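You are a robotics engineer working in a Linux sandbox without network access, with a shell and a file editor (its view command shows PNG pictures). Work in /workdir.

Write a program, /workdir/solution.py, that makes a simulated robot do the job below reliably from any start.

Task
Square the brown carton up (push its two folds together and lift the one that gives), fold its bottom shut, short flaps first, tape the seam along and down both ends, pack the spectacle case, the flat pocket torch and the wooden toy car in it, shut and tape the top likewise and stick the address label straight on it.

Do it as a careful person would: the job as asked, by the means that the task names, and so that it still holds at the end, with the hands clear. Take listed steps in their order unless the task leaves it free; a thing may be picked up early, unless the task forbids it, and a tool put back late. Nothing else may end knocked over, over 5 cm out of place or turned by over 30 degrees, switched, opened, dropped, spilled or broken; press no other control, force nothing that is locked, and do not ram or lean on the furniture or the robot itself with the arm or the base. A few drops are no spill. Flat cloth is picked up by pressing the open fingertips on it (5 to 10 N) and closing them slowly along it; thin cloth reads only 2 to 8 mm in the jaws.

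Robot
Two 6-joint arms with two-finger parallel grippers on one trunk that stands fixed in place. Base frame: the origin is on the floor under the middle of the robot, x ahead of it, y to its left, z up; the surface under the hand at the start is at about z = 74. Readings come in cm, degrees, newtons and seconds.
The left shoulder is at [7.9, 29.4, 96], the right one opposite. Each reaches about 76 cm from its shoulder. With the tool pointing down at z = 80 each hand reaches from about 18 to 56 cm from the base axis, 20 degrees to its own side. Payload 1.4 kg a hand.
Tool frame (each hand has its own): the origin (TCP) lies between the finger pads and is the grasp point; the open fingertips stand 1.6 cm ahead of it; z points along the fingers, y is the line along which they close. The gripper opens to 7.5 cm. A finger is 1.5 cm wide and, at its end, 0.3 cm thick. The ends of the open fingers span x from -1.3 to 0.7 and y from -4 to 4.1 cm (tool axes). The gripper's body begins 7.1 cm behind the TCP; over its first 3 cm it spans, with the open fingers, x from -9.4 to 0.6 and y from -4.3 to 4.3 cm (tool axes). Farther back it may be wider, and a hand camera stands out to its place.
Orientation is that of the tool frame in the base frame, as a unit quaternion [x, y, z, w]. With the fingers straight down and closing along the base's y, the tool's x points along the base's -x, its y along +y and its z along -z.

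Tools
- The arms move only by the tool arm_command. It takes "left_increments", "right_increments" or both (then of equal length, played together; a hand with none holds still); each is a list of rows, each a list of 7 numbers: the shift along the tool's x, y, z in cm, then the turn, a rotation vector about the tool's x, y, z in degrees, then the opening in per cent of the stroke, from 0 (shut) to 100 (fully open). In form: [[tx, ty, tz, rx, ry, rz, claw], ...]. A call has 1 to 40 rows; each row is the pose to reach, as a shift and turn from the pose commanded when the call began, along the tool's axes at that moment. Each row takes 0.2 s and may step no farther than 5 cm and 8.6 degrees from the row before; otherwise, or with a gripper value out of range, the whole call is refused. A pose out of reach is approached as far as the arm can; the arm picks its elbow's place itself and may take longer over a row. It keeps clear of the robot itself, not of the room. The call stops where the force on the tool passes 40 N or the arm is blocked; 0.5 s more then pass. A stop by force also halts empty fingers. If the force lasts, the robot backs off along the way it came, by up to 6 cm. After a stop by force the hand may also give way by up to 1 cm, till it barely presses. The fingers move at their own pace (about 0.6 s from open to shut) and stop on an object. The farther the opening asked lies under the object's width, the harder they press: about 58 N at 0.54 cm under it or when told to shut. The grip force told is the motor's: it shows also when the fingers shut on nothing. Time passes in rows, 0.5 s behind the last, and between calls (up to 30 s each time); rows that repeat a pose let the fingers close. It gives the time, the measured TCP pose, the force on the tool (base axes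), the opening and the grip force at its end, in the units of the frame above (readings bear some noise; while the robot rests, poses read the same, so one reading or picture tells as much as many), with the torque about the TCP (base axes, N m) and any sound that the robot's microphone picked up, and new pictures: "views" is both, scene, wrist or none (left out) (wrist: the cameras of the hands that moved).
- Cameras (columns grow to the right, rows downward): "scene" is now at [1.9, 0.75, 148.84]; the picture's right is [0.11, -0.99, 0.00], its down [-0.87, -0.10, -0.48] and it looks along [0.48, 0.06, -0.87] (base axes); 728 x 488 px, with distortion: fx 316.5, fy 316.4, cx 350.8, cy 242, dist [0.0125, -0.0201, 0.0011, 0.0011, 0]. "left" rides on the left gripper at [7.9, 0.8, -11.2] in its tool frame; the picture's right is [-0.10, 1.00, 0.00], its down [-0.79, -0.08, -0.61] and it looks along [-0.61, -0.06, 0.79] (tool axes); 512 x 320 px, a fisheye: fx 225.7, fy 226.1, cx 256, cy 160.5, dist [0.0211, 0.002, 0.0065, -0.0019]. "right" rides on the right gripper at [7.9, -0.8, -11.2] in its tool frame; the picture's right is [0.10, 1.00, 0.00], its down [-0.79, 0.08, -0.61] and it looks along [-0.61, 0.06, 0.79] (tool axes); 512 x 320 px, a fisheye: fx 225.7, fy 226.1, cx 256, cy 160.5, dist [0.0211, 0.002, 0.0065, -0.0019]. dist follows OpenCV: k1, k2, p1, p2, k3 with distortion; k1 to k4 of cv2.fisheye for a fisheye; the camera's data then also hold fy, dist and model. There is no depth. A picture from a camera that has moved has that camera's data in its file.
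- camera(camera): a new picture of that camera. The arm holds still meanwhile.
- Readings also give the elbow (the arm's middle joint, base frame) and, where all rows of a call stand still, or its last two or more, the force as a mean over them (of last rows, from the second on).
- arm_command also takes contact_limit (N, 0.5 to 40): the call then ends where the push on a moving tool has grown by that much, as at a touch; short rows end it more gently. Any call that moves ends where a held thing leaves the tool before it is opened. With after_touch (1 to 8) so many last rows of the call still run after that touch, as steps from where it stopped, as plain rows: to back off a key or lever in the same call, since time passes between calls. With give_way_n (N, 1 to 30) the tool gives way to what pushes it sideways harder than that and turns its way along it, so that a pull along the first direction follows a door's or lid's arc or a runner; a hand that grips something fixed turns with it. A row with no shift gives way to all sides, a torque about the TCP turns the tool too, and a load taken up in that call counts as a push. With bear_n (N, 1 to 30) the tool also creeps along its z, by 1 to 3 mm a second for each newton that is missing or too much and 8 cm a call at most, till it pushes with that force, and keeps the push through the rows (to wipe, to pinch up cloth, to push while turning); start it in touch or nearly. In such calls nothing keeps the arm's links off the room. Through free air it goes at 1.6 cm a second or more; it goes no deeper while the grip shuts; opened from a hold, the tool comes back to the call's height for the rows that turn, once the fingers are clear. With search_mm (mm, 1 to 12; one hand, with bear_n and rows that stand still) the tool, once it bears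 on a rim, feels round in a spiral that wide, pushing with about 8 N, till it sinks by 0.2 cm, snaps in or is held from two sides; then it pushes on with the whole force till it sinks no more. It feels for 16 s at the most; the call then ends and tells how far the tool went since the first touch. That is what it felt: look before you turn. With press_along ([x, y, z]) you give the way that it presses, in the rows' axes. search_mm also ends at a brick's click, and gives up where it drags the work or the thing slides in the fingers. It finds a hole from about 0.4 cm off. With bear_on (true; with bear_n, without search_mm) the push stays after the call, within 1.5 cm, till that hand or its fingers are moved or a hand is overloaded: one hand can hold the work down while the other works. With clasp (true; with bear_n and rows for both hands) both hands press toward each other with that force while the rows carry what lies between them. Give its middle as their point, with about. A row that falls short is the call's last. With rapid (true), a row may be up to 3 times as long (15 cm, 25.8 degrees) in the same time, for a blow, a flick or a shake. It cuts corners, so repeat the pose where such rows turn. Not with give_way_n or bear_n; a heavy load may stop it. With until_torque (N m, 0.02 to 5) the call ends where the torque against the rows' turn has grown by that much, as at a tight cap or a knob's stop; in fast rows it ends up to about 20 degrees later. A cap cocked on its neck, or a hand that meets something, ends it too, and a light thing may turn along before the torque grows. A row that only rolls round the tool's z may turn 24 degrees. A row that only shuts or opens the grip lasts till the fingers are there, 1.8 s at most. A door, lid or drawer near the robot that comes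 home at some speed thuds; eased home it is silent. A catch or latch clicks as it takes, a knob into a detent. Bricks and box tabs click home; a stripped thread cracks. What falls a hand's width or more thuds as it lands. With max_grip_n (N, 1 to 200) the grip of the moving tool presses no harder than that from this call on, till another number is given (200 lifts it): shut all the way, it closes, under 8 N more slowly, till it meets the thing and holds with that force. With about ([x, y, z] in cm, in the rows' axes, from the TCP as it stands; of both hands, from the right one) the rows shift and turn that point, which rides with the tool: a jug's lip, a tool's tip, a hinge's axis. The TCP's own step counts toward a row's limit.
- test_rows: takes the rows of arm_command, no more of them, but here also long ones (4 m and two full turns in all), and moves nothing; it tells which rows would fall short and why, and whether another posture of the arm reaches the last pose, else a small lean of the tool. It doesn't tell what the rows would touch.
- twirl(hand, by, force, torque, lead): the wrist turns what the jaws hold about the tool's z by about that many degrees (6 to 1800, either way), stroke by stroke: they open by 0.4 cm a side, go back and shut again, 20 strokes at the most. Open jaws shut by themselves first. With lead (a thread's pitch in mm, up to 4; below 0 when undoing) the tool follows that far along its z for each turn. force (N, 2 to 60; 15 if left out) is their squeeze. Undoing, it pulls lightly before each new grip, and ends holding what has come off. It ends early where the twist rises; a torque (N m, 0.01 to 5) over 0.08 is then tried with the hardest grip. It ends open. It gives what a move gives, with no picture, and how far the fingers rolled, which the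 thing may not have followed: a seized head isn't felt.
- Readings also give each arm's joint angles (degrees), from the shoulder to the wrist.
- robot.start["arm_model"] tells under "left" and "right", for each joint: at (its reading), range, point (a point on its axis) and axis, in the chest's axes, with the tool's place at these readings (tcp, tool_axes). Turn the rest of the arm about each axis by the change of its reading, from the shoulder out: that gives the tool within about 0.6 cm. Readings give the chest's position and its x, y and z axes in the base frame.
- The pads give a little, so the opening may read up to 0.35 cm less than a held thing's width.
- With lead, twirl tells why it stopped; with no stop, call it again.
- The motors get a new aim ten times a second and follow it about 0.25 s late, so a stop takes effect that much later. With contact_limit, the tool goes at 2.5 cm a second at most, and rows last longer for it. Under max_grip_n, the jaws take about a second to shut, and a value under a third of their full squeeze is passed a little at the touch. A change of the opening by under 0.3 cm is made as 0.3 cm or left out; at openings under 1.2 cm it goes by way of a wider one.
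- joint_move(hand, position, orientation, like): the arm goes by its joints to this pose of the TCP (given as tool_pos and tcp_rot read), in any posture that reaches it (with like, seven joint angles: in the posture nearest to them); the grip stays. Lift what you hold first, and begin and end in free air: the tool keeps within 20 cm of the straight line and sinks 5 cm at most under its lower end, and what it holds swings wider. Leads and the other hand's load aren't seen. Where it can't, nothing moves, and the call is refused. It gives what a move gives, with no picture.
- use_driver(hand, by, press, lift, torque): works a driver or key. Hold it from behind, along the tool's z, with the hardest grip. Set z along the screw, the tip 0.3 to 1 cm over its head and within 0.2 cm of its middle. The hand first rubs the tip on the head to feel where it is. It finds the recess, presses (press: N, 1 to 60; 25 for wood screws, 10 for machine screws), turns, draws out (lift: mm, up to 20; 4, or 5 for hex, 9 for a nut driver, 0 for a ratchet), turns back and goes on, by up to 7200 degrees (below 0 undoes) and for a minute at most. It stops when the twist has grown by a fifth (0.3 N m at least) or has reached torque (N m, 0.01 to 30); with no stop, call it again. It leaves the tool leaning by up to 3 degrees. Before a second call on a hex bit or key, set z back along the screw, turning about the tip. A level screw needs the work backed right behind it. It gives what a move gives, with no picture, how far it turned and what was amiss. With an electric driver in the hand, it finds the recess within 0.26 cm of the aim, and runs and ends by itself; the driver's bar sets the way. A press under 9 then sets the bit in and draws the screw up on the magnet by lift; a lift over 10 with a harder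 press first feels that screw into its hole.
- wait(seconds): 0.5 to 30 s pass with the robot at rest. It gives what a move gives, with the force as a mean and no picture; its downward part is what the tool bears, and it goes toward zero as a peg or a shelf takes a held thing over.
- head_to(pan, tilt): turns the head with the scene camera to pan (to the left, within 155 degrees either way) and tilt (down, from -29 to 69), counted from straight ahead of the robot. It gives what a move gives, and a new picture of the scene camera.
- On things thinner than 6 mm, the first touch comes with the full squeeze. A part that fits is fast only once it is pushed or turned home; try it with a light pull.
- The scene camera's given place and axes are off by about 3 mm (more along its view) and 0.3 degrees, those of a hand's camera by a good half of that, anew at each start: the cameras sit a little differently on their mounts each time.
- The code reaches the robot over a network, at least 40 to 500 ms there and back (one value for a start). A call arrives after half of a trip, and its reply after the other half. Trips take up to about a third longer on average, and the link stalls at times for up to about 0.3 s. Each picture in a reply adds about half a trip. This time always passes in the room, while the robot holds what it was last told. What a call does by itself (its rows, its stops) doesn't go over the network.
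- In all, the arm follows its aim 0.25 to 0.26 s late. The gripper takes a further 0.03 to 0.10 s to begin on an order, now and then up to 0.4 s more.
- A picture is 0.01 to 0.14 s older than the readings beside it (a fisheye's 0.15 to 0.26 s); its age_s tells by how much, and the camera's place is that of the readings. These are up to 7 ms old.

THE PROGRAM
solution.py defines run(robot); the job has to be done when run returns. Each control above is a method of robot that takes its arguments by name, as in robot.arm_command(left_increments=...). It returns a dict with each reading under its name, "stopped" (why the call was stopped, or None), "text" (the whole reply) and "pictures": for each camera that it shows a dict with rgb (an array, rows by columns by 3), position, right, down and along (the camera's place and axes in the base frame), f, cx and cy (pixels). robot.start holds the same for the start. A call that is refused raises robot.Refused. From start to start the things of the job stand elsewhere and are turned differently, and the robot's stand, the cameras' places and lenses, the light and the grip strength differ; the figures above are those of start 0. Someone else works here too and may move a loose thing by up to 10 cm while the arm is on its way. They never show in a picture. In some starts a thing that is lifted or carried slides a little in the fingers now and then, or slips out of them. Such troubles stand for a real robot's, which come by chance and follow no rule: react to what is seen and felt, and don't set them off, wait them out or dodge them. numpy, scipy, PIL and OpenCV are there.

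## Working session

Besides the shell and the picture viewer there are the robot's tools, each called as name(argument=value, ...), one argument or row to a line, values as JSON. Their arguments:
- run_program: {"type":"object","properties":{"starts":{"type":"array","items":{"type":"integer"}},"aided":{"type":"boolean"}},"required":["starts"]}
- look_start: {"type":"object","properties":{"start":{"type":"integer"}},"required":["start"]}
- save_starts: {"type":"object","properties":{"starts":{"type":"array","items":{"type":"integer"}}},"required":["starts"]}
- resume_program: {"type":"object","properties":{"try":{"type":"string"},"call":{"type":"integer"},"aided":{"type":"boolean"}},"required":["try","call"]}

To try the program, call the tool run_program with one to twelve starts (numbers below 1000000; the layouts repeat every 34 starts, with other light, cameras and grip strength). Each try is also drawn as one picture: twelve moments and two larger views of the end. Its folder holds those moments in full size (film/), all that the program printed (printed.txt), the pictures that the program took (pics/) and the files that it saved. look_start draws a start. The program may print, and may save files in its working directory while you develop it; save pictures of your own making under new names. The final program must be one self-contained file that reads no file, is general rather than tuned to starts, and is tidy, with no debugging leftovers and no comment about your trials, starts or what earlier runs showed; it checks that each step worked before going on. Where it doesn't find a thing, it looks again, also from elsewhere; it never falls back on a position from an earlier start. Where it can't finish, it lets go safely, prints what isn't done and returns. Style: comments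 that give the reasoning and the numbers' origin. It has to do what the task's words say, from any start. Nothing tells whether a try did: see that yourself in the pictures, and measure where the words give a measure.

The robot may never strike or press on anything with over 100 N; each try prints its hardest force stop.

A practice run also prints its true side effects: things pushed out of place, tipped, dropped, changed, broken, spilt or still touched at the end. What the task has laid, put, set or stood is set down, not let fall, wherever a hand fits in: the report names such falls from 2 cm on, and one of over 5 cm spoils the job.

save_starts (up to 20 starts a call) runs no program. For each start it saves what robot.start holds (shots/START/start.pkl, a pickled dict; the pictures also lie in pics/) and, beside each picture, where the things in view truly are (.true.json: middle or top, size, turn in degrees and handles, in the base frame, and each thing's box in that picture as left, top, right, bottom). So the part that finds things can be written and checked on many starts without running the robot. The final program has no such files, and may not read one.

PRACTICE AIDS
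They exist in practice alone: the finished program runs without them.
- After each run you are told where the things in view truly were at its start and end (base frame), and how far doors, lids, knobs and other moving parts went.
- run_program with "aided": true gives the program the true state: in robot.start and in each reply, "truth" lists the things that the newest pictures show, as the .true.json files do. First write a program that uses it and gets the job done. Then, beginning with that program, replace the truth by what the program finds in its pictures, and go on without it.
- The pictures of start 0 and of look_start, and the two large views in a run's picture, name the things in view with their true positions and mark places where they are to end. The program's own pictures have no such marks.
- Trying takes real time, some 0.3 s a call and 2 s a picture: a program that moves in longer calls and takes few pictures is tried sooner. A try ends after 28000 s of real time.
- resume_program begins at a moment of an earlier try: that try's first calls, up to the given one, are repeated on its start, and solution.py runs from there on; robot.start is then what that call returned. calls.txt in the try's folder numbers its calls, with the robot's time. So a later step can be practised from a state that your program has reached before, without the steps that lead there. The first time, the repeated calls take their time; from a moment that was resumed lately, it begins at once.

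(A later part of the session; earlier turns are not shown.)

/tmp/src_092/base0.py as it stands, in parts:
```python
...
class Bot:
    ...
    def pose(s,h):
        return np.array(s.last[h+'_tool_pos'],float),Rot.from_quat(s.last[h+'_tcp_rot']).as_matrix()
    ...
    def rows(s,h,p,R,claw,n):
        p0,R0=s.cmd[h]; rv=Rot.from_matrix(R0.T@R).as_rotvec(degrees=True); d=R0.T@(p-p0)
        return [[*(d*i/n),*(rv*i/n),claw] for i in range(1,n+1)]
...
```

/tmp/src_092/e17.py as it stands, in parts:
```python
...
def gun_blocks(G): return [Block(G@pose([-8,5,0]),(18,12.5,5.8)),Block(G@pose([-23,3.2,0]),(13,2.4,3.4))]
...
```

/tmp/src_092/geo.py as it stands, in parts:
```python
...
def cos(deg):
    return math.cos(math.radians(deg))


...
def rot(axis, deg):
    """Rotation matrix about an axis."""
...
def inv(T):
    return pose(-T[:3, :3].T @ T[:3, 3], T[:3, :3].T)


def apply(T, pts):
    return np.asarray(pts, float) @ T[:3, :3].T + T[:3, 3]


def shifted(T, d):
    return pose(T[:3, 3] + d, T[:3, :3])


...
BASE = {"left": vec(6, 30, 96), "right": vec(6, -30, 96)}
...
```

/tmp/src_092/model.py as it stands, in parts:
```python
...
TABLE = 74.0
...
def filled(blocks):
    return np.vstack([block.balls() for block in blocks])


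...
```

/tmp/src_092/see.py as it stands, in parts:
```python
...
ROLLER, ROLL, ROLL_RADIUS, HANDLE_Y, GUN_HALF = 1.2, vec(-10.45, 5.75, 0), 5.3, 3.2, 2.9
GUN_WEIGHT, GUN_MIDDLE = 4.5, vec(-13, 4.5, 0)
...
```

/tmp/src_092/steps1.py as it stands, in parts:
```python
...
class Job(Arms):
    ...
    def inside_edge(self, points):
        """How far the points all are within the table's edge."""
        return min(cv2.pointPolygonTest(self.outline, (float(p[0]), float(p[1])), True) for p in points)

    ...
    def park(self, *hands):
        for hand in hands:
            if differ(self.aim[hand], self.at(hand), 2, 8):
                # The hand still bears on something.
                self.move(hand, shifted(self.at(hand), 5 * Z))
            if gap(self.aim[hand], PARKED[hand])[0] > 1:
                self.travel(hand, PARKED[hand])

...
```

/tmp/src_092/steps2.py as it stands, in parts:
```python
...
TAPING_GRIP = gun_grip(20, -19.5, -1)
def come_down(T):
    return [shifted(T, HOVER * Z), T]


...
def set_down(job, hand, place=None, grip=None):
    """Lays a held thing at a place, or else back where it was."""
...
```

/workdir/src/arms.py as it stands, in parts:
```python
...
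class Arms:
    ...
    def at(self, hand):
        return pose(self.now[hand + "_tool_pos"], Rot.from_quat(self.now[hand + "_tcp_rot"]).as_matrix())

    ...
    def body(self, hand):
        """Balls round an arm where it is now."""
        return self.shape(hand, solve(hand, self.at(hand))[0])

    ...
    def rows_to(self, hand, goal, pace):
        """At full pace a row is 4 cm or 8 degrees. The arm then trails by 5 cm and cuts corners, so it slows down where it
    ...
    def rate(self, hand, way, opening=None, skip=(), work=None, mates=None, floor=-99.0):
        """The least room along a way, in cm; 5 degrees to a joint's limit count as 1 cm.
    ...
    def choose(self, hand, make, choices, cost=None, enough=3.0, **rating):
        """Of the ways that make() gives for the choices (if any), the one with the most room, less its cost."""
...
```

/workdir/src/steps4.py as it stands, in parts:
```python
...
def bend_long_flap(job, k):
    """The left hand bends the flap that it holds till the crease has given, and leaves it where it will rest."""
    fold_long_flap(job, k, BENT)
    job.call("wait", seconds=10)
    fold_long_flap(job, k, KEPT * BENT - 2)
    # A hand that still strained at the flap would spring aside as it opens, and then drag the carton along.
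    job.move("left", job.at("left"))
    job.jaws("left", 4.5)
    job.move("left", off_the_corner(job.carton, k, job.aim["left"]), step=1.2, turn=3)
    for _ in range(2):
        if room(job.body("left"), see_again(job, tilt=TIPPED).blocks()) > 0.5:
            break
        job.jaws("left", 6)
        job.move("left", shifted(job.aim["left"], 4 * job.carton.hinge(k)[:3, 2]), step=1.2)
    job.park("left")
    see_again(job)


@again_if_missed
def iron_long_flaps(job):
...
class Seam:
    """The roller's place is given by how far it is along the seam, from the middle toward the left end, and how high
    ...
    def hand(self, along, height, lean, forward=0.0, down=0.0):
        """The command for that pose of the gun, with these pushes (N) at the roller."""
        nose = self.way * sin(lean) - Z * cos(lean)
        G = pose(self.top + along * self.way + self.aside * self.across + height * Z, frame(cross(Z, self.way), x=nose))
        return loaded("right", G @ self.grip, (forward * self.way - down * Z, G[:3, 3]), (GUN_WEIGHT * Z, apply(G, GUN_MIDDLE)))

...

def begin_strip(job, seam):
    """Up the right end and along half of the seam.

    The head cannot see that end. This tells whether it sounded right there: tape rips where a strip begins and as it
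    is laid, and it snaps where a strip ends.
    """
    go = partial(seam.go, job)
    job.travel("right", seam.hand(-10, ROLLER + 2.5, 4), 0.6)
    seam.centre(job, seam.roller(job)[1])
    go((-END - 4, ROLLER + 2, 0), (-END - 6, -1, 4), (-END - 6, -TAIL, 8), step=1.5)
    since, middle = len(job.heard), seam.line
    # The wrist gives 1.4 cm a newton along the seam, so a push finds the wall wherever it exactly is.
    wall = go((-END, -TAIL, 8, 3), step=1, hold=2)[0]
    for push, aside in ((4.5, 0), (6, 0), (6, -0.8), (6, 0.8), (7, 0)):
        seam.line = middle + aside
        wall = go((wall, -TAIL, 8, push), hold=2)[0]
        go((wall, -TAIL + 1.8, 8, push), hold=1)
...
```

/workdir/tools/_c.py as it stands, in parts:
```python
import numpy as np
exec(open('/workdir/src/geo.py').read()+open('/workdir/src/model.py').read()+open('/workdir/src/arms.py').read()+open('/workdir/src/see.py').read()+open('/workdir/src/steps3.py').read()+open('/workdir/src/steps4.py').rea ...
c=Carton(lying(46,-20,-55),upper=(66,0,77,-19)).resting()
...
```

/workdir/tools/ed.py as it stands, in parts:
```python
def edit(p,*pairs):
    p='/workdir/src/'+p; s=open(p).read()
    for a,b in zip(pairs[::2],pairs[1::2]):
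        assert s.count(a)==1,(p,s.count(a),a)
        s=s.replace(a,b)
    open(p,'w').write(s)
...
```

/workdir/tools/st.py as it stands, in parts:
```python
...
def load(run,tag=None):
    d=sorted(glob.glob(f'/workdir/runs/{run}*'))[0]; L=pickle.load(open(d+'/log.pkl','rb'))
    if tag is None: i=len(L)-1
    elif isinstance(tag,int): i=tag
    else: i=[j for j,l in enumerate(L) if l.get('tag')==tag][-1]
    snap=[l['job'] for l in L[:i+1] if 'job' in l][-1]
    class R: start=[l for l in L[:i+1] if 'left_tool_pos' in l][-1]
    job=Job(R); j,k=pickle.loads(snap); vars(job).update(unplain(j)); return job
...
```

```bash
cd /workdir; cat > /tmp/e.py <<'E'
exec(open('/workdir/tools/ed.py').read())
edit('steps4.py','''def begin_strip(job, seam):''','''def half_turn_gun(job):
    """Takes the gun halfway between lying and hanging. It is kept low and near there, since a tilted gun that slips out
    tumbles away from the robot, by about as far as it falls."""
    def way(x, y, height, yaw):
        G = pose([x, y, TABLE + height], rot(Z, yaw) @ rot(X, -45)) @ pose(-GUN_MIDDLE)
        return job.inside_edge([(x, y)]) > 9 and [G @ TAPING_GRIP, shifted(G, 6 * Z) @ TAPING_GRIP]

    plan = job.choose("right", way, [range(29, 48, 3), range(-66, -45, 4), (13, 17, 22), (50, 70)], enough=3.5,
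                      cost=lambda x, y, height, yaw: 0.1 * math.dist((x, y), BASE["right"][:2]) + 0.1 * height - 4,
                      opening=2, mates=[job.body("left")] * 2)
    if plan.way and job.rate("right", plan.way, 2) > 1.5:
        job.travel("right", plan.way[0], 0.6)


def begin_strip(job, seam):''',
'''    job.travel("right", seam.hand(-10, ROLLER + 2.5, 4), 0.6)
''','''    half_turn_gun(job)
    job.travel("right", seam.hand(-10, ROLLER + 2.5, 4), 0.6)
''',
'''        job.park("left")
    set_down(job, "right")
''','''        job.park("left")
    if abs(job.at("right")[2, 2]) < cos(45):
        half_turn_gun(job)
    set_down(job, "right")
''')
E
python3 /tmp/e.py; grep -n "def choose" -A24 src/arms.py | head -40; ./build e40 > /dev/null; cat > /tmp/q6.py <<'E'
exec(open('/workdir/tools/st.py').read())
import time
def show(job,rows):
    out=[]
    for T in rows[::4]+rows[-1:]:
        G=T@inv(TAPING_GRIP); c=apply(G,GUN_MIDDLE); b=filled(gun_blocks(G))
        out.append('r%.0f/h%.0f/t%.0f/e%.0f'%(math.dist(c[:2],(6,-30)),(b[:,2]-b[:,3]).min()-74,np.degrees(np.arccos(G[2,2])),job.inside_edge([c])))
    print('    ',len(rows),*out)
for run in ('092_start210','092_start224','092_start213','092_start226','092_start229','092_start216'):
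    L=pickle.load(open(f'/workdir/runs/{run}/log.pkl','rb'))
    for tag in('press_long_flaps','draw_tape'):
        for i in [i for i,l in enumerate(L) if l.get('tag')==tag][:2]:
            job=load(run,i+(tag=='draw_tape')); 
            if 'right' not in job.held: continue
            print(run,tag,i)
            def travel(hand,goal,pace): show(job,job.rows_to(hand,goal,pace)); job.aim[hand]=goal
            job.travel=travel; t=time.time()
            half_turn_gun(job); print('     via',apply(job.aim['right']@inv(TAPING_GRIP),GUN_MIDDLE).round(),'%.1fs'%(time.time()-t))
            travel('right',Seam(job.carton).hand(-10,ROLLER+2.5,4) if tag[0]=='p' else come_down(job.held['right'][2]@TAPING_GRIP)[0],.6)
E
./py /tmp/q6.py
```

```text
327:    def choose(self, hand, make, choices, cost=None, enough=3.0, **rating):
328-        """Of the ways that make() gives for the choices (if any), the one with the most room, less its cost."""
329-        best = Plan(-99.0, None, None)
330-        priced = [(cost(*choice) if cost else 0, choice) for choice in itertools.product(*choices)]
331-        for price, choice in sorted(priced, key=lambda entry: entry[0]):
332-            way = make(*choice) if enough - price > best.score else None
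333-            if way:
334-                score = min(enough, self.rate(hand, way, floor=best.score + price, **rating)) - price
335-                if score > best.score:
336-                    best = Plan(score, choice, way)
337-        return best
338-
339:    def choose_both(self, make, choices, **options):
340-        """Ways that the two hands can go at the same time; choices and ways are given by hand."""
341-        alone = {h: self.choose(h, partial(make, h), choices, **options) for h in HANDS}
342-        best = Plan(-99.0, None, None)
343-        if min(plan.score for plan in alone.values()) <= best.score:
344-            return best
345-        for first in HANDS:
346-            score, choice, way = alone[first]
347-            second = other(first)
348-            mates = self.shapes(first, way, options.get("opening"))
349-            mate = self.choose(second, partial(make, second), choices, mates=mates, **options)
350-            if min(score, mate.score) > best.score:
351-                best = Plan(min(score, mate.score), {first: choice, second: mate.choice}, {first: way, second: mate.way})
352-            if best.score >= min(plan.score for plan in alone.values()):
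353-                break
354-        return best
092_start210 press_long_flaps 233
     14 r54/h6/t4/e21 r48/h8/t17/e19 r41/h8/t31/e14 r33/h7/t45/e10 r33/h7/t45/e10
     via [ 32. -50.  87.] 0.1s
     35 r33/h9/t45/e10 r34/h11/t52/e12 r35/h13/t59/e13 r35/h15/t65/e15 r36/h17/t72/e17 r38/h18/t78/e20 r40/h19/t84/e23 r43/h19/t88/e27 r46/h21/t91/e30 r47/h22/t92/e31
092_start224 press_long_flaps 228
     15 r51/h6/t3/e20 r47/h7/t15/e18 r43/h7/t28/e15 r40/h7/t39/e13 r38/h7/t45/e11
     via [ 38. -50.  87.] 0.0s
     30 r38/h9/t45/e11 r38/h15/t52/e12 r38/h17/t60/e13 r39/h17/t67/e15 r40/h18/t75/e17 r41/h20/t81/e19 r43/h22/t87/e22 r47/h22/t91/e26 r48/h22/t92/e27
092_start224 draw_tape 275
     48 r36/h27/t94/e6 r37/h28/t96/e11 r39/h29/t98/e15 r42/h31/t100/e19 r44/h34/t101/e23 r46/h31/t96/e25 r47/h26/t88/e26 r48/h21/t81/e26 r48/h17/t74/e25 r47/h13/t67/e23 r45/h10/t58/e19 r42/h8/t49/e14 r40/h7/t45/e11
     via [ 38. -54.  87.] 0.4s
     13 r41/h7/t41/e12 r46/h7/t27/e16 r49/h6/t13/e19 r52/h4/tnan/e21 r52/h4/tnan/e21
092_start213 press_long_flaps 369
     13 r47/h6/t4/e28 r41/h8/t19/e22 r35/h8/t34/e16 r30/h7/t45/e12 r30/h7/t45/e12
     via [ 29. -50.  87.] 0.0s
     37 r31/h9/t45/e11 r31/h12/t49/e12 r32/h13/t55/e14 r33/h14/t62/e16 r33/h16/t69/e18 r34/h17/t75/e20 r35/h18/t79/e22 r38/h19/t84/e25 r40/h20/t88/e28 r43/h22/t92/e32 r43/h22/t92/e32
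092_start213 press_long_flaps 465
     13 r53/h6/t3/e16 r46/h9/t17/e19 r37/h9/t32/e16 r28/h7/t45/e12 r28/h7/t45/e12
     via [ 29. -46.  87.] 0.1s
     37 r28/h9/t45/e11 r30/h10/t52/e13 r31/h12/t58/e15 r32/h14/t65/e17 r33/h16/t71/e18 r33/h19/t76/e20 r36/h19/t81/e23 r39/h19/t85/e27 r42/h20/t89/e31 r45/h22/t92/e34 r45/h22/t92/e34
092_start213 draw_tape 419
     44 r31/h25/t93/e12 r32/h24/t91/e16 r32/h22/t88/e19 r33/h20/t84/e21 r33/h19/t81/e22 r33/h19/t77/e21 r33/h20/t73/e20 r34/h22/t69/e18 r34/h19/t62/e16 r34/h13/t55/e15 r30/h8/t48/e13 r28/h7/t45/e12
     via [ 29. -46.  87.] 0.4s
     13 r30/h7/t42/e13 r36/h8/t28/e18 r43/h7/t12/e24 r49/h4/t0/e29 r49/h4/t0/e29
092_start226 press_long_flaps 341
     12 r54/h6/t4/e25 r48/h7/t20/e20 r41/h7/t35/e13 r35/h7/t45/e10
     via [ 32. -54.  87.] 0.1s
     36 r35/h9/t45/e9 r36/h12/t51/e11 r37/h13/t58/e13 r37/h15/t65/e15 r37/h17/t71/e16 r38/h18/t77/e19 r40/h19/t83/e21 r42/h19/t87/e24 r44/h20/t90/e27 r46/h22/t92/e29
092_start226 press_long_flaps 726
     14 r54/h6/t3/e17 r48/h8/t18/e16 r41/h8/t31/e13 r33/h7/t45/e10 r33/h7/t45/e10
     via [ 32. -50.  87.] 0.1s
     36 r33/h8/t47/e10 r33/h9/t53/e11 r34/h10/t59/e12 r34/h11/t65/e13 r34/h12/t70/e15 r35/h13/t76/e16 r37/h12/t82/e19 r40/h12/t86/e23 r44/h13/t90/e27 r46/h14/t92/e29
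092_start226 draw_tape 383
     45 r32/h28/t93/e8 r34/h26/t87/e13 r36/h24/t84/e17 r40/h22/t86/e22 r43/h22/t87/e26 r45/h21/t86/e28 r45/h19/t81/e26 r45/h17/t76/e23 r44/h16/t71/e19 r42/h14/t63/e14 r39/h10/t53/e12 r35/h7/t45/e10 r35/h7/t45/e10
     via [ 32. -54.  87.] 0.4s
     12 r37/h7/t41/e11 r45/h7/t27/e17 r52/h6/t11/e23 r55/h4/t0/e26
092_start226 draw_tape 768
     39 r31/h19/t91/e7 r32/h17/t82/e11 r32/h17/t74/e13 r32/h16/t66/e14 r32/h14/t60/e15 r32/h13/t54/e15 r32/h14/t50/e15 r32/h15/t47/e14 r33/h13/t45/e13 r33/h9/t45/e10 r33/h7/t45/e10
     via [ 32. -50.  87.] 0.3s
     17 r34/h7/t42/e10 r40/h8/t30/e14 r46/h7/t19/e16 r51/h6/t9/e18 r55/h4/t0/e18 r55/h4/t0/e18
092_start229 press_long_flaps 301
     14 r53/h6/t3/e25 r46/h9/t17/e21 r37/h9/t31/e16 r28/h7/t44/e12 r28/h7/t45/e11
     via [ 29. -46.  87.] 0.1s
     37 r28/h8/t46/e12 r30/h9/t53/e13 r32/h11/t59/e15 r33/h12/t65/e17 r34/h15/t71/e19 r35/h18/t77/e21 r38/h18/t81/e25 r41/h19/t86/e29 r44/h20/t89/e32 r48/h22/t92/e34 r48/h22/t92/e34
092_start229 press_long_flaps 661
     13 r53/h6/t3/e25 r46/h9/t17/e21 r37/h9/t31/e16 r28/h7/t45/e11 r28/h7/t45/e11
     via [ 29. -46.  87.] 0.1s
     36 r29/h9/t46/e12 r30/h9/t52/e14 r31/h9/t58/e16 r32/h10/t63/e18 r34/h11/t69/e20 r35/h11/t75/e22 r38/h11/t80/e25 r41/h12/t85/e29 r45/h13/t90/e33 r48/h14/t93/e34
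092_start229 draw_tape 344
     40 r35/h27/t93/e15 r36/h27/t92/e20 r37/h26/t91/e24 r38/h26/t90/e26 r38/h26/t88/e26 r38/h24/t83/e25 r37/h19/t75/e22 r35/h16/t65/e19 r33/h13/t57/e16 r30/h9/t49/e13 r28/h7/t45/e11
     via [ 29. -46.  87.] 0.4s
     14 r30/h7/t42/e12 r38/h9/t29/e17 r47/h8/t14/e21 r54/h5/t1/e25 r54/h4/t0/e26
092_start229 draw_tape 704
     38 r37/h20/t93/e14 r36/h18/t88/e18 r35/h17/t83/e20 r35/h15/t78/e22 r34/h14/t72/e22 r32/h14/t66/e21 r31/h12/t58/e19 r30/h12/t51/e17 r30/h9/t48/e15 r29/h7/t45/e12 r28/h7/t45/e11
     via [ 29. -46.  87.] 0.4s
     13 r30/h7/t41/e13 r40/h9/t28/e17 r48/h8/t14/e22 r55/h4/t0/e26 r55/h4/t0/e26
092_start216 press_long_flaps 283
     14 r47/h6/t3/e20 r41/h8/t17/e18 r34/h8/t31/e14 r28/h7/t44/e11 r28/h7/t45/e11
     via [ 29. -46.  87.] 0.0s
     38 r28/h9/t45/e11 r30/h10/t51/e12 r31/h12/t58/e14 r32/h14/t64/e16 r33/h16/t70/e17 r33/h19/t75/e19 r36/h19/t80/e22 r39/h19/t85/e26 r42/h20/t89/e30 r45/h22/t92/e33 r46/h22/t92/e33
092_start216 press_long_flaps 669
     18 r52/h6/t2/e11 r47/h7/t11/e14 r41/h8/t21/e15 r35/h8/t32/e14 r29/h7/t44/e11 r28/h7/t45/e11
     via [ 29. -46.  87.] 0.0s
     33 r28/h8/t47/e11 r29/h7/t53/e13 r31/h7/t60/e15 r32/h7/t66/e17 r34/h8/t72/e19 r36/h10/t78/e21 r38/h11/t84/e25 r41/h14/t89/e29 r44/h14/t92/e32 r44/h14/t92/e32
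092_start216 draw_tape 331
     55 r33/h29/t93/e9 r33/h34/t98/e11 r32/h38/t103/e14 r33/h40/t108/e17 r39/h36/t104/e25 r43/h33/t100/e30 r45/h29/t95/e33 r47/h25/t90/e35 r48/h22/t86/e34 r48/h20/t82/e33 r47/h16/t75/e29 r43/h11/t67/e24 r39/h8/t57/e19 r33/h7/t48/e13 r30/h7/t45/e11
     via [ 29. -50.  87.] 0.4s
     14 r32/h7/t42/e12 r37/h7/t28/e15 r43/h7/t14/e18 r48/h5/t1/e20 r48/h4/t0/e20
092_start216 draw_tape 724
     46 r34/h20/t92/e10 r35/h19/t87/e16 r35/h18/t82/e20 r37/h19/t81/e23 r40/h21/t84/e28 r42/h25/t89/e30 r43/h27/t93/e29 r43/h21/t83/e27 r41/h16/t73/e24 r38/h13/t64/e20 r34/h10/t53/e15 r31/h9/t45/e11 r30/h7/t45/e11
     via [ 29. -50.  87.] 0.3s
     15 r32/h7/t42/e12 r39/h8/t30/e14 r45/h7/t18/e13 r51/h6/t6/e11 r53/h4/t0/e10/tmp/q6.py:7: RuntimeWarning: invalid value encountered in arccos
  out.append('r%.0f/h%.0f/t%.0f/e%.0f'%(math.dist(c[:2],(6,-30)),(b[:,2]-b[:,3]).min()-74,np.degrees(np.arccos(G[2,2])),job.inside_edge([c])))
```

```bash
cd /workdir && wc -l src/*.py && ls runs | tail -20
```

```text
   354 src/arms.py
    38 src/base0.py
   138 src/dbg.py
   135 src/dev.py
    22 src/e1.py
    39 src/e10.py
    50 src/e11.py
    48 src/e12.py
    58 src/e13.py
    36 src/e14.py
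    45 src/e15.py
    53 src/e16.py
    57 src/e17.py
    50 src/e18.py
    47 src/e19.py
    12 src/e2.py
    54 src/e20.py
    38 src/e21.py
    47 src/e22.py
    64 src/e23.py
    59 src/e24.py
    49 src/e25.py
    40 src/e26.py
    29 src/e3.py
     4 src/e30.py
     8 src/e31.py
     5 src/e32.py
     5 src/e33.py
     6 src/e34.py
    25 src/e35.py
    20 src/e4.py
     3 src/e40.py
     9 src/e41.py
    34 src/e42.py
     3 src/e43.py
     8 src/e44.py
     4 src/e45.py
     3 src/e46.py
    12 src/e47.py
     5 src/e48.py
    26 src/e5.py
     6 src/e50.py
    15 src/e51.py
     8 src/e52.py
    29 src/e6.py
    17 src/e7.py
    21 src/e8.py
    30 src/e9.py
   236 src/geo.py
     9 src/head.py
   183 src/model.py
   266 src/see.py
   206 src/steps1.py
   279 src/steps2.py
   639 src/steps3.py
   588 src/steps4.py
   241 src/steps5.py
   168 src/steps6.py
    88 src/steps7.py
    34 src/x.py
  4805 total
086_start190
086_start194
086_start199
087_start190
088_start190
089_start190
090_start190
091_start190
092_start210
092_start212
092_start213
092_start216
092_start218
092_start224
092_start225
092_start226
092_start229
092_start231
092_start235
092_start237
```

```bash
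cd /workdir && diff -r /tmp/src_092 src | head -300
```

```text
diff -r /tmp/src_092/arms.py src/arms.py
120,121c120,123
<                 short = reply["stopped"] or h + " hand out of reach" in reply["text"]
<                 self.aim[h] = self.at(h) if short else path[i:i + 40][-1]
---
>                 self.aim[h] = self.at(h) if h + " hand out of reach" in reply["text"] else path[i:i + 40][-1]
>             if reply["stopped"]:
>                 # A stop takes the command back to the reading, also for a hand that did not move.
>                 self.aim = {h: self.at(h) for h in HANDS}
diff -r /tmp/src_092/steps4.py src/steps4.py
113c113
< def hold_short_flaps(job):
---
> def hold_short_flaps(job, long_flap):
130,131c130,131
<                                mates=job.shapes("left", folding(job, 1, 32) * 4), cost=lambda swing, lean, aside: 0.02 * (swing + lean)),
<                     "hold the short flaps")
---
>                                mates=job.shapes("left", folding(job, 1, long_flap) * 4),
>                                cost=lambda swing, lean, aside: 0.02 * (swing + lean)), "hold the short flaps")
184c184,185
<     job.call("wait", seconds=10)
---
>     steep = (felt - apply(plan.way[-1], TIP))[2] > 3
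>     job.call("wait", seconds=0.5 if steep else 10)
185a187,189
>     if steep:
>         job.put_carton(job.carton.folded(bent[-1], 15))
>         raise Failed("a long flap stands too steep to be pressed down")
278a283,304
> def lap_far_flap(job, angle):
>     """Folds the far long flap by that angle over the short ones while they are held down, and then on alone.
> 
>     A flap that is wedged on a short flap's edge pries the pinch open, so that tells whether it worked.
>     """
>     if job.carton.upper[1] > 0:
>         fold_long_flap(job, 1, 0)
>     above, sprung = hold_short_flaps(job, angle), job.carton.upper
>     fold_long_flap(job, 1, angle)
>     free = job.width("left") < 0.6
>     job.move("right", above, step=2)
>     job.put_carton(job.carton.folded(0, 88).folded(2, 88))
>     job.park("right")
>     if free:
>         fold_long_flap(job, 1, BENT)
>     if free and job.width("left") < 0.45:
>         return True
>     fold_long_flap(job, 1, 0)
>     job.put_carton(job.carton.folded(0, sprung[0]).folded(2, sprung[2]))
>     return False
> 
> 
285,297c311,312
<     if job.carton.upper[1] > 0:
<         fold_long_flap(job, 1, 0)
<     above = hold_short_flaps(job)
<     fold_long_flap(job, 1, 32)
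<     # A flap that meets a short flap's edge pries the pinch open. Bent any farther, it would tip the carton over.
<     jammed = job.width("left") > 0.6
<     if jammed:
<         fold_long_flap(job, 1, 0)
<     job.move("right", above, step=2)
<     short = 45 if jammed else 88
<     job.put_carton(job.carton.folded(0, short).folded(2, short))
<     job.park("right")
<     if jammed:
---
>     # It slides on the short flaps from about 26 degrees on, but the hand's error may leave it 10 degrees behind.
>     if not any(lap_far_flap(job, angle) for angle in (32, 42, 48)):
298a314
>         job.put_carton(job.carton.folded(0, 45).folded(2, 45))
392a409,422
> def half_turn_gun(job):
>     """Takes the gun halfway between lying and hanging. It is kept low and near there, since a tilted gun that slips out
>     tumbles away from the robot, by about as far as it falls."""
>     def way(x, y, height, yaw):
>         G = pose([x, y, TABLE + height], rot(Z, yaw) @ rot(X, -45)) @ pose(-GUN_MIDDLE)
>         return job.inside_edge([(x, y)]) > 9 and [G @ TAPING_GRIP, shifted(G, 6 * Z) @ TAPING_GRIP]
> 
>     plan = job.choose("right", way, [range(29, 48, 3), range(-66, -45, 4), (13, 17, 22), (50, 70)], enough=3.5,
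>                       cost=lambda x, y, height, yaw: 0.1 * math.dist((x, y), BASE["right"][:2]) + 0.1 * height - 4,
>                       opening=2, mates=[job.body("left")] * 2)
>     if plan.way and job.rate("right", plan.way, 2) > 1.5:
>         job.travel("right", plan.way[0], 0.6)
> 
> 
399a430
>     half_turn_gun(job)
540a572,573
>     if abs(job.at("right")[2, 2]) < cos(45):
>         half_turn_gun(job)
diff -r /tmp/src_092/steps5.py src/steps5.py
224c224,228
<     """The car may go in at any time, so it goes first if it lies at hand or where the others have to be passed on."""
---
>     """Both hands reach only a small patch of the table, where the goods are passed on. What is in the way there goes
>     to the left, but the car may as well go in first."""
>     def packable(name):
>         return at_hand(job, name) or moving_plan(job, name, *passing_on(job, name)).score > -1.5
> 
227,228c231,232
<         for blocking in (car, torch):
<             if name not in job.places or at_hand(job, name) or moving_plan(job, name, *passing_on(job, name)).score > -1.5:
---
>         for blocking, shift_it in ((car, False), (torch, True), (car, True)):
>             if name not in job.places or packable(name):
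230c234,236
<             if blocking == car and car in job.places:
---
>             if blocking == name or blocking not in job.places:
>                 continue
>             if blocking == car and packable(car):
232,233c238,239
<             elif blocking == torch != name:
<                 move_good(job, torch, lambda place: place[1, 3] > 22)
---
>             elif shift_it and job.places[blocking][1, 3] < 20:
>                 move_good(job, blocking, lambda place: place[1, 3] > 22)
```

```bash
cd /workdir && cat src/steps2.py
```

```text
# ---------------------------------------------------------------- loose things
HOVER = 4.5  # the finger ends then pass 2 cm over the tallest of the goods


def good_grip(end, lean, along=0.0, side=0.0):
    """The hand across a thing's width, leaning toward one end, with the finger ends 1.1 cm over the table."""
    R = rot(X, side) @ frame(vec(end * sin(lean), 0, -cos(lean)), x=-end * X)
    return pose([-end * along, 0, 1.1 + 1.6 * cos(lean) + 0.6 * sin(abs(lean)) + 2 * sin(abs(side))], R)


def gun_grip(lean, along, flip, side=0.0):
    """The hand on the gun's handle, leaning toward the roller. With flip -1 the camera is on the roller's side."""
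    return pose([along, HANDLE_Y, -0.3 + sin(abs(side))], rot(X, side) @ frame(vec(sin(lean), 0, -cos(lean)), y=flip * Y))


# Only with this grip, near the roll and with the camera forward, does the wrist reach all along the seam.
TAPING_GRIP = gun_grip(20, -19.5, -1)


def come_down(T):
    return [shifted(T, HOVER * Z), T]


def take(job, name, plan, widths, force):
    """Picks a thing up and gives the hand and its grip, which plan(place) chooses.

    The hand's own camera has the last word, as the thing may have been moved and the hand is not quite where it reads.
    """
    from_afar, fresh = job.places[name], False
    for _ in range(6):
        place = job.places[name]
        hand, grip = plan(place)
        job.opening[hand] = OPEN
        job.travel(hand, come_down(place @ grip)[0])
        if not job.find(name, job.look(hand)) and not fresh:
            job.search(name)
            moved, from_afar, fresh = differ(job.places[name], from_afar, 1, 5), job.places[name], True
            if not moved:
                job.put(name, place)
            continue
        fresh = False
        over, goal = come_down(job.places[name] @ grip)
        planned, score = (job.rate(hand, come_down(low), OPEN, list(job.blocks)) for low in (place @ grip, goal))
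        if differ(goal, place @ grip, 2.5, 15) or score < min(0.8, planned - 0.6):
            continue
        job.settle({hand: over}, turn=True)
        with contextlib.suppress(Stopped):
            job.move(hand, job.ahead(hand, goal), step=1.2)
        if job.at(hand)[2, 3] > goal[2, 3] + 1.1:
            # A finger has come down on something, so another grip is tried.
            job.missed.append(goal)
            job.move(hand, over)
            continue
        job.settle({hand: goal}, 0.4)
        job.jaws(hand, 0, max_grip_n=force)
        if widths[0] < job.width(hand) < widths[1]:
            job.held[hand] = name, grip, job.places[name]
            job.remove(name)
            job.missed.clear()
            job.load[hand] = filled(KINDS[name].blocks(inv(grip)))
            return hand, grip
        let_go(job, hand)
    raise Failed("cannot get hold of the " + name)


def let_go(job, hand, opening=OPEN, rise=HOVER + 1):
    job.held.pop(hand, None)
    job.load[hand] = job.load[hand][:0]
    job.jaws(hand, opening, max_grip_n=200)
    if rise:
        job.move(hand, shifted(job.aim[hand], rise * Z))


def set_down(job, hand, place=None, grip=None):
    """Lays a held thing at a place, or else back where it was."""
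    name, old_grip, old_place = job.held[hand]
    place, grip = old_place if place is None else place, old_grip if grip is None else grip
    over, goal = come_down(place @ grip)
    job.travel(hand, over, 0.75)
    job.move(hand, shifted(goal, 1.2 * Z), step=1.5)
    job.move(hand, shifted(job.ahead(hand, goal), -0.1 * Z), step=0.6, hold=1)
    let_go(job, hand)
    job.put(name, place)
    job.park(hand)


def again_if_lost(step):
    """Repeats a step with a loose thing if that slipped out of the fingers, once it is found again."""
    def repeated(job, name, *args):
        for left in range(3, -1, -1):
            try:
                return step(job, name, *args)
            except Slipped:
                if not left or not job.held:
                    raise
                let_go(job, *job.held, rise=2)
                job.search(name)
    return repeated


def good_grips(job, name, place, hand, upright=False):
    """The grips with which a hand can take a good there, the best first, each with its score."""
    found = []
    choices = [(0, 6), [0], [0]] if upright else [(0, 15, 30, 42, 50), np.linspace(0, GOODS[name][1][0] / 2 - 2, 3), (0, -12, 12)]
    for end, lean, along, side in itertools.product((1, -1), *choices):
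        grip, cost = good_grip(end, lean, along, side), 0.015 * lean + 0.3 * along + 0.08 * abs(side)
        score = min(2.0, job.rate(hand, come_down(place @ grip), OPEN, [name], floor=-3)) - cost
        if score > -4:
            found.append(Plan(score, hand, grip))
    return sorted(found, key=lambda plan: -plan.score)


def take_good(job, name, plan):
    width = GOODS[name][1][1]
    # The car's body is 1.7 cm narrower than its wheels.
    hand, grip = take(job, name, plan, (width - 2.3, width + 0.7), 35)
    job.move(hand, shifted(job.aim[hand], HOVER * Z), step=1.5)
    return hand, grip


def out_of_the_way(job, name, place):
    """How far a thing at this place is from the room that the work needs."""
    spheres = filled(KINDS[name].blocks(place))
    free = room(spheres, [bench_room(job)])
    return min(free, apart(spheres, job.reserved) - 1) if len(job.reserved) and free > -9 else free


def lies_clear(job, name, place):
    """The gun's handle may jut out over the table's edge, for the gun rests on its roll."""
    blocks = KINDS[name].blocks(place)
    return job.inside_edge(corners(blocks[0])) > 1.5 and room(filled(blocks), job.others(name)) > 2


def moving_plan(job, name, wanted, pull=0.0):
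    """The hand, the grip and the nearest free spot that is wanted(place) for one of the goods.

    Spots count for less where neither hand takes things easily; with a pull, also where the right one does not.
    """
    def cost(i):
        left, right = (max(0, math.dist(spots[i][:2, 3], BASE[hand][:2]) - easy) for hand, easy in zip(HANDS, (53, 43)))
        return 0.015 * math.dist(spots[i][:2, 3], start[:2, 3]) + 0.15 * min(left, right) + pull * right

    start, best = job.places[name], Plan(-99.0, None, None)
    spots = [lying(*spot) for spot in itertools.product(range(22, 62, 3), range(-9, 52, 3), range(0, 360, 30))]
    suits = lru_cache(None)(lambda i: lies_clear(job, name, spots[i]) and wanted(spots[i]))
    for score, hand, grip in sorted((plan for hand in HANDS for plan in good_grips(job, name, start, hand)[:6]),
                                    key=lambda plan: -plan.score):
        if score > best.score + 0.5:
            plan = job.choose(hand, lambda i: solve(hand, spots[i] @ grip)[1] > 3 and suits(i) and come_down(spots[i] @ grip),
                              [range(len(spots))], cost, enough=2.0, opening=OPEN, skip=[name],
                              mates=job.shapes(other(hand), [PARKED[other(hand)]] * 2))
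            if min(score, plan.score) > best.score:
                best = Plan(min(score, plan.score), (hand, grip), spots[plan.choice[0]])
    return best


@again_if_lost
def move_good(job, name, *wishes):
    """If something is moved meanwhile, the chosen spot may be taken, and the good goes back where it was."""
    plans = []

    def plan(place):
        plans.append(feasible(moving_plan(job, name, *wishes), "move the " + name, -4))
        job.park(other(plans[-1].choice[0]))
        return plans[-1].choice

    hand, grip = take_good(job, name, plan)
    job.travel(hand, come_down(plans[-1].way @ grip)[0], 0.75)
    quiet = job.review(job.look())
    set_down(job, hand, plans[-1].way if quiet else None)
    job.search(*[name] if quiet else [good for good in GOODS if good in job.places])


def gun_at(x, y, yaw):
    """The lying gun whose handle is gripped at (x, y)."""
    return lying(x, y, yaw) @ pose([19.5, -HANDLE_Y, GUN_HALF])


def take_gun(job, plan):
    """The place from which the gun is first taken is its home. The head tells that better than the hand's camera."""
    places = []

    def noted(place):
        places.append(place)
        return "right", plan(place)

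    take(job, "tape gun", noted, (1.6, 3.0), 200)
    if job.gun_home is None:
        job.gun_home = places[-1]
    job.move("right", shifted(job.aim["right"], (HOVER + 1) * Z), step=1.5)


@again_if_lost
def move_gun(job, name, goals):
    """Lays the gun at the first of the goals that the hand reaches well, with a grip that suits both places.

    Where the handle lies across the arm's reach, the hand has to lean sideways; the jaws then turn the gun with them.
    """
    plans = []

    def plan(place):
        def way(i, lean, along, flip, first, last):
            return come_down(place @ gun_grip(lean, along, flip, first)) + come_down(goals[i] @ gun_grip(lean, along, flip, last))

        def cost(i, lean, along, flip, first, last):
            return 0.1 * i + 0.01 * abs(lean - 20) - 0.15 * (along + 21) + 0.06 * (abs(first) + abs(last))

        choices = [range(len(goals)), range(-10, 51, 10), (-21, -24, -26), (1, -1), (0, -9, 9, -18, 18, -28), (0, -8, 8)]
        plans.append(feasible(job.choose("right", way, choices, cost, enough=1.5, opening=OPEN, skip=[name]), "move the tape gun"))
        return gun_grip(*plans[-1].choice[1:5])

    take_gun(job, plan)
    i, lean, along, flip, _, last = plans[-1].choice
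    set_down(job, "right", goals[i], gun_grip(lean, along, flip, last))


def gun_ready(job):
    """The spot nearest to the gun, out of the way, where it can be taken with the taping grip."""
    start = (job.places["tape gun"] @ TAPING_GRIP)[:2, 3]

    def way(*place):
        gun = gun_at(*place)
        good = solve("right", gun @ TAPING_GRIP)[1] > 4 and lies_clear(job, "tape gun", gun)
        good = good and out_of_the_way(job, "tape gun", gun) > 1.5
        return good and come_down(gun @ TAPING_GRIP) + come_down(gun @ gun_grip(30, -21, 1))

    return job.choose("right", way, [range(20, 50, 2), range(-78, -44, 2), range(-20, 91, 10)], enough=2.0, opening=OPEN,
                      cost=lambda x, y, yaw: 0.02 * math.dist((x, y), start) + 0.005 * abs(yaw), skip=["tape gun"])


def room_for_taping_grip(job, gun):
    return job.rate("right", come_down(gun @ TAPING_GRIP), OPEN, ["tape gun"])


def ready_gun(job):
    """Moves the gun out of the way and within reach of the taping grip, unless it lies so."""
    gun = job.places["tape gun"]
    if out_of_the_way(job, "tape gun", gun) < 0 or room_for_taping_grip(job, gun) < 0.6:
        spot = gun_at(*feasible(gun_ready(job), "lay the tape gun ready").choice)
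        move_gun(job, "tape gun", [spot])


def cut_off(job, name):
    """Whether a good lies where the hands can take it only as long as no carton stands on the bench."""
    def easiest():
        return max((plan.score for hand in HANDS for plan in good_grips(job, name, job.places[name], hand)), default=-9)

    now, job.blocks["bench"] = easiest(), Carton(job.bench).resting().hull()
    later = easiest()
    del job.blocks["bench"]
    return later < -0.6 and now > later + 0.5


def make_room(job):
    """Moves aside the loose things that are in the way, or would be out of reach later. Tells whether there were any."""
    names = [name for name in LOOSE if name in job.places
             and (out_of_the_way(job, name, job.places[name]) < 0 or name in GOODS and cut_off(job, name))]
    for name in sorted(names, key=lambda n: -job.places[n][1, 3]):
        if name in GOODS:
            move_good(job, name, lambda place: out_of_the_way(job, name, place) > 2.5)
        else:
            ready_gun(job)
    return bool(names)


def return_gun(job):
    """Lays the gun back where it was, or as near to that as the hand reaches."""
    home, middle = job.gun_home, apply(job.gun_home, GUN_MIDDLE)
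    nearer = -outward("right", pose(middle))
    for tries, leeway in enumerate((2, 3.2, 3.6, 4.2)):
        job.search("tape gun")
        if not differ(job.places["tape gun"] @ pose(GUN_MIDDLE), home @ pose(GUN_MIDDLE), leeway, 5.5 * leeway):
            return
        if tries < 3:
            move_gun(job, "tape gun", [shifted(turned(home, Z, turn, middle), by * nearer)
                                       for by in (0, 1.2, 2.4) for turn in (0, -8, -16)])
    raise Failed("the tape gun is not back in its place")
```

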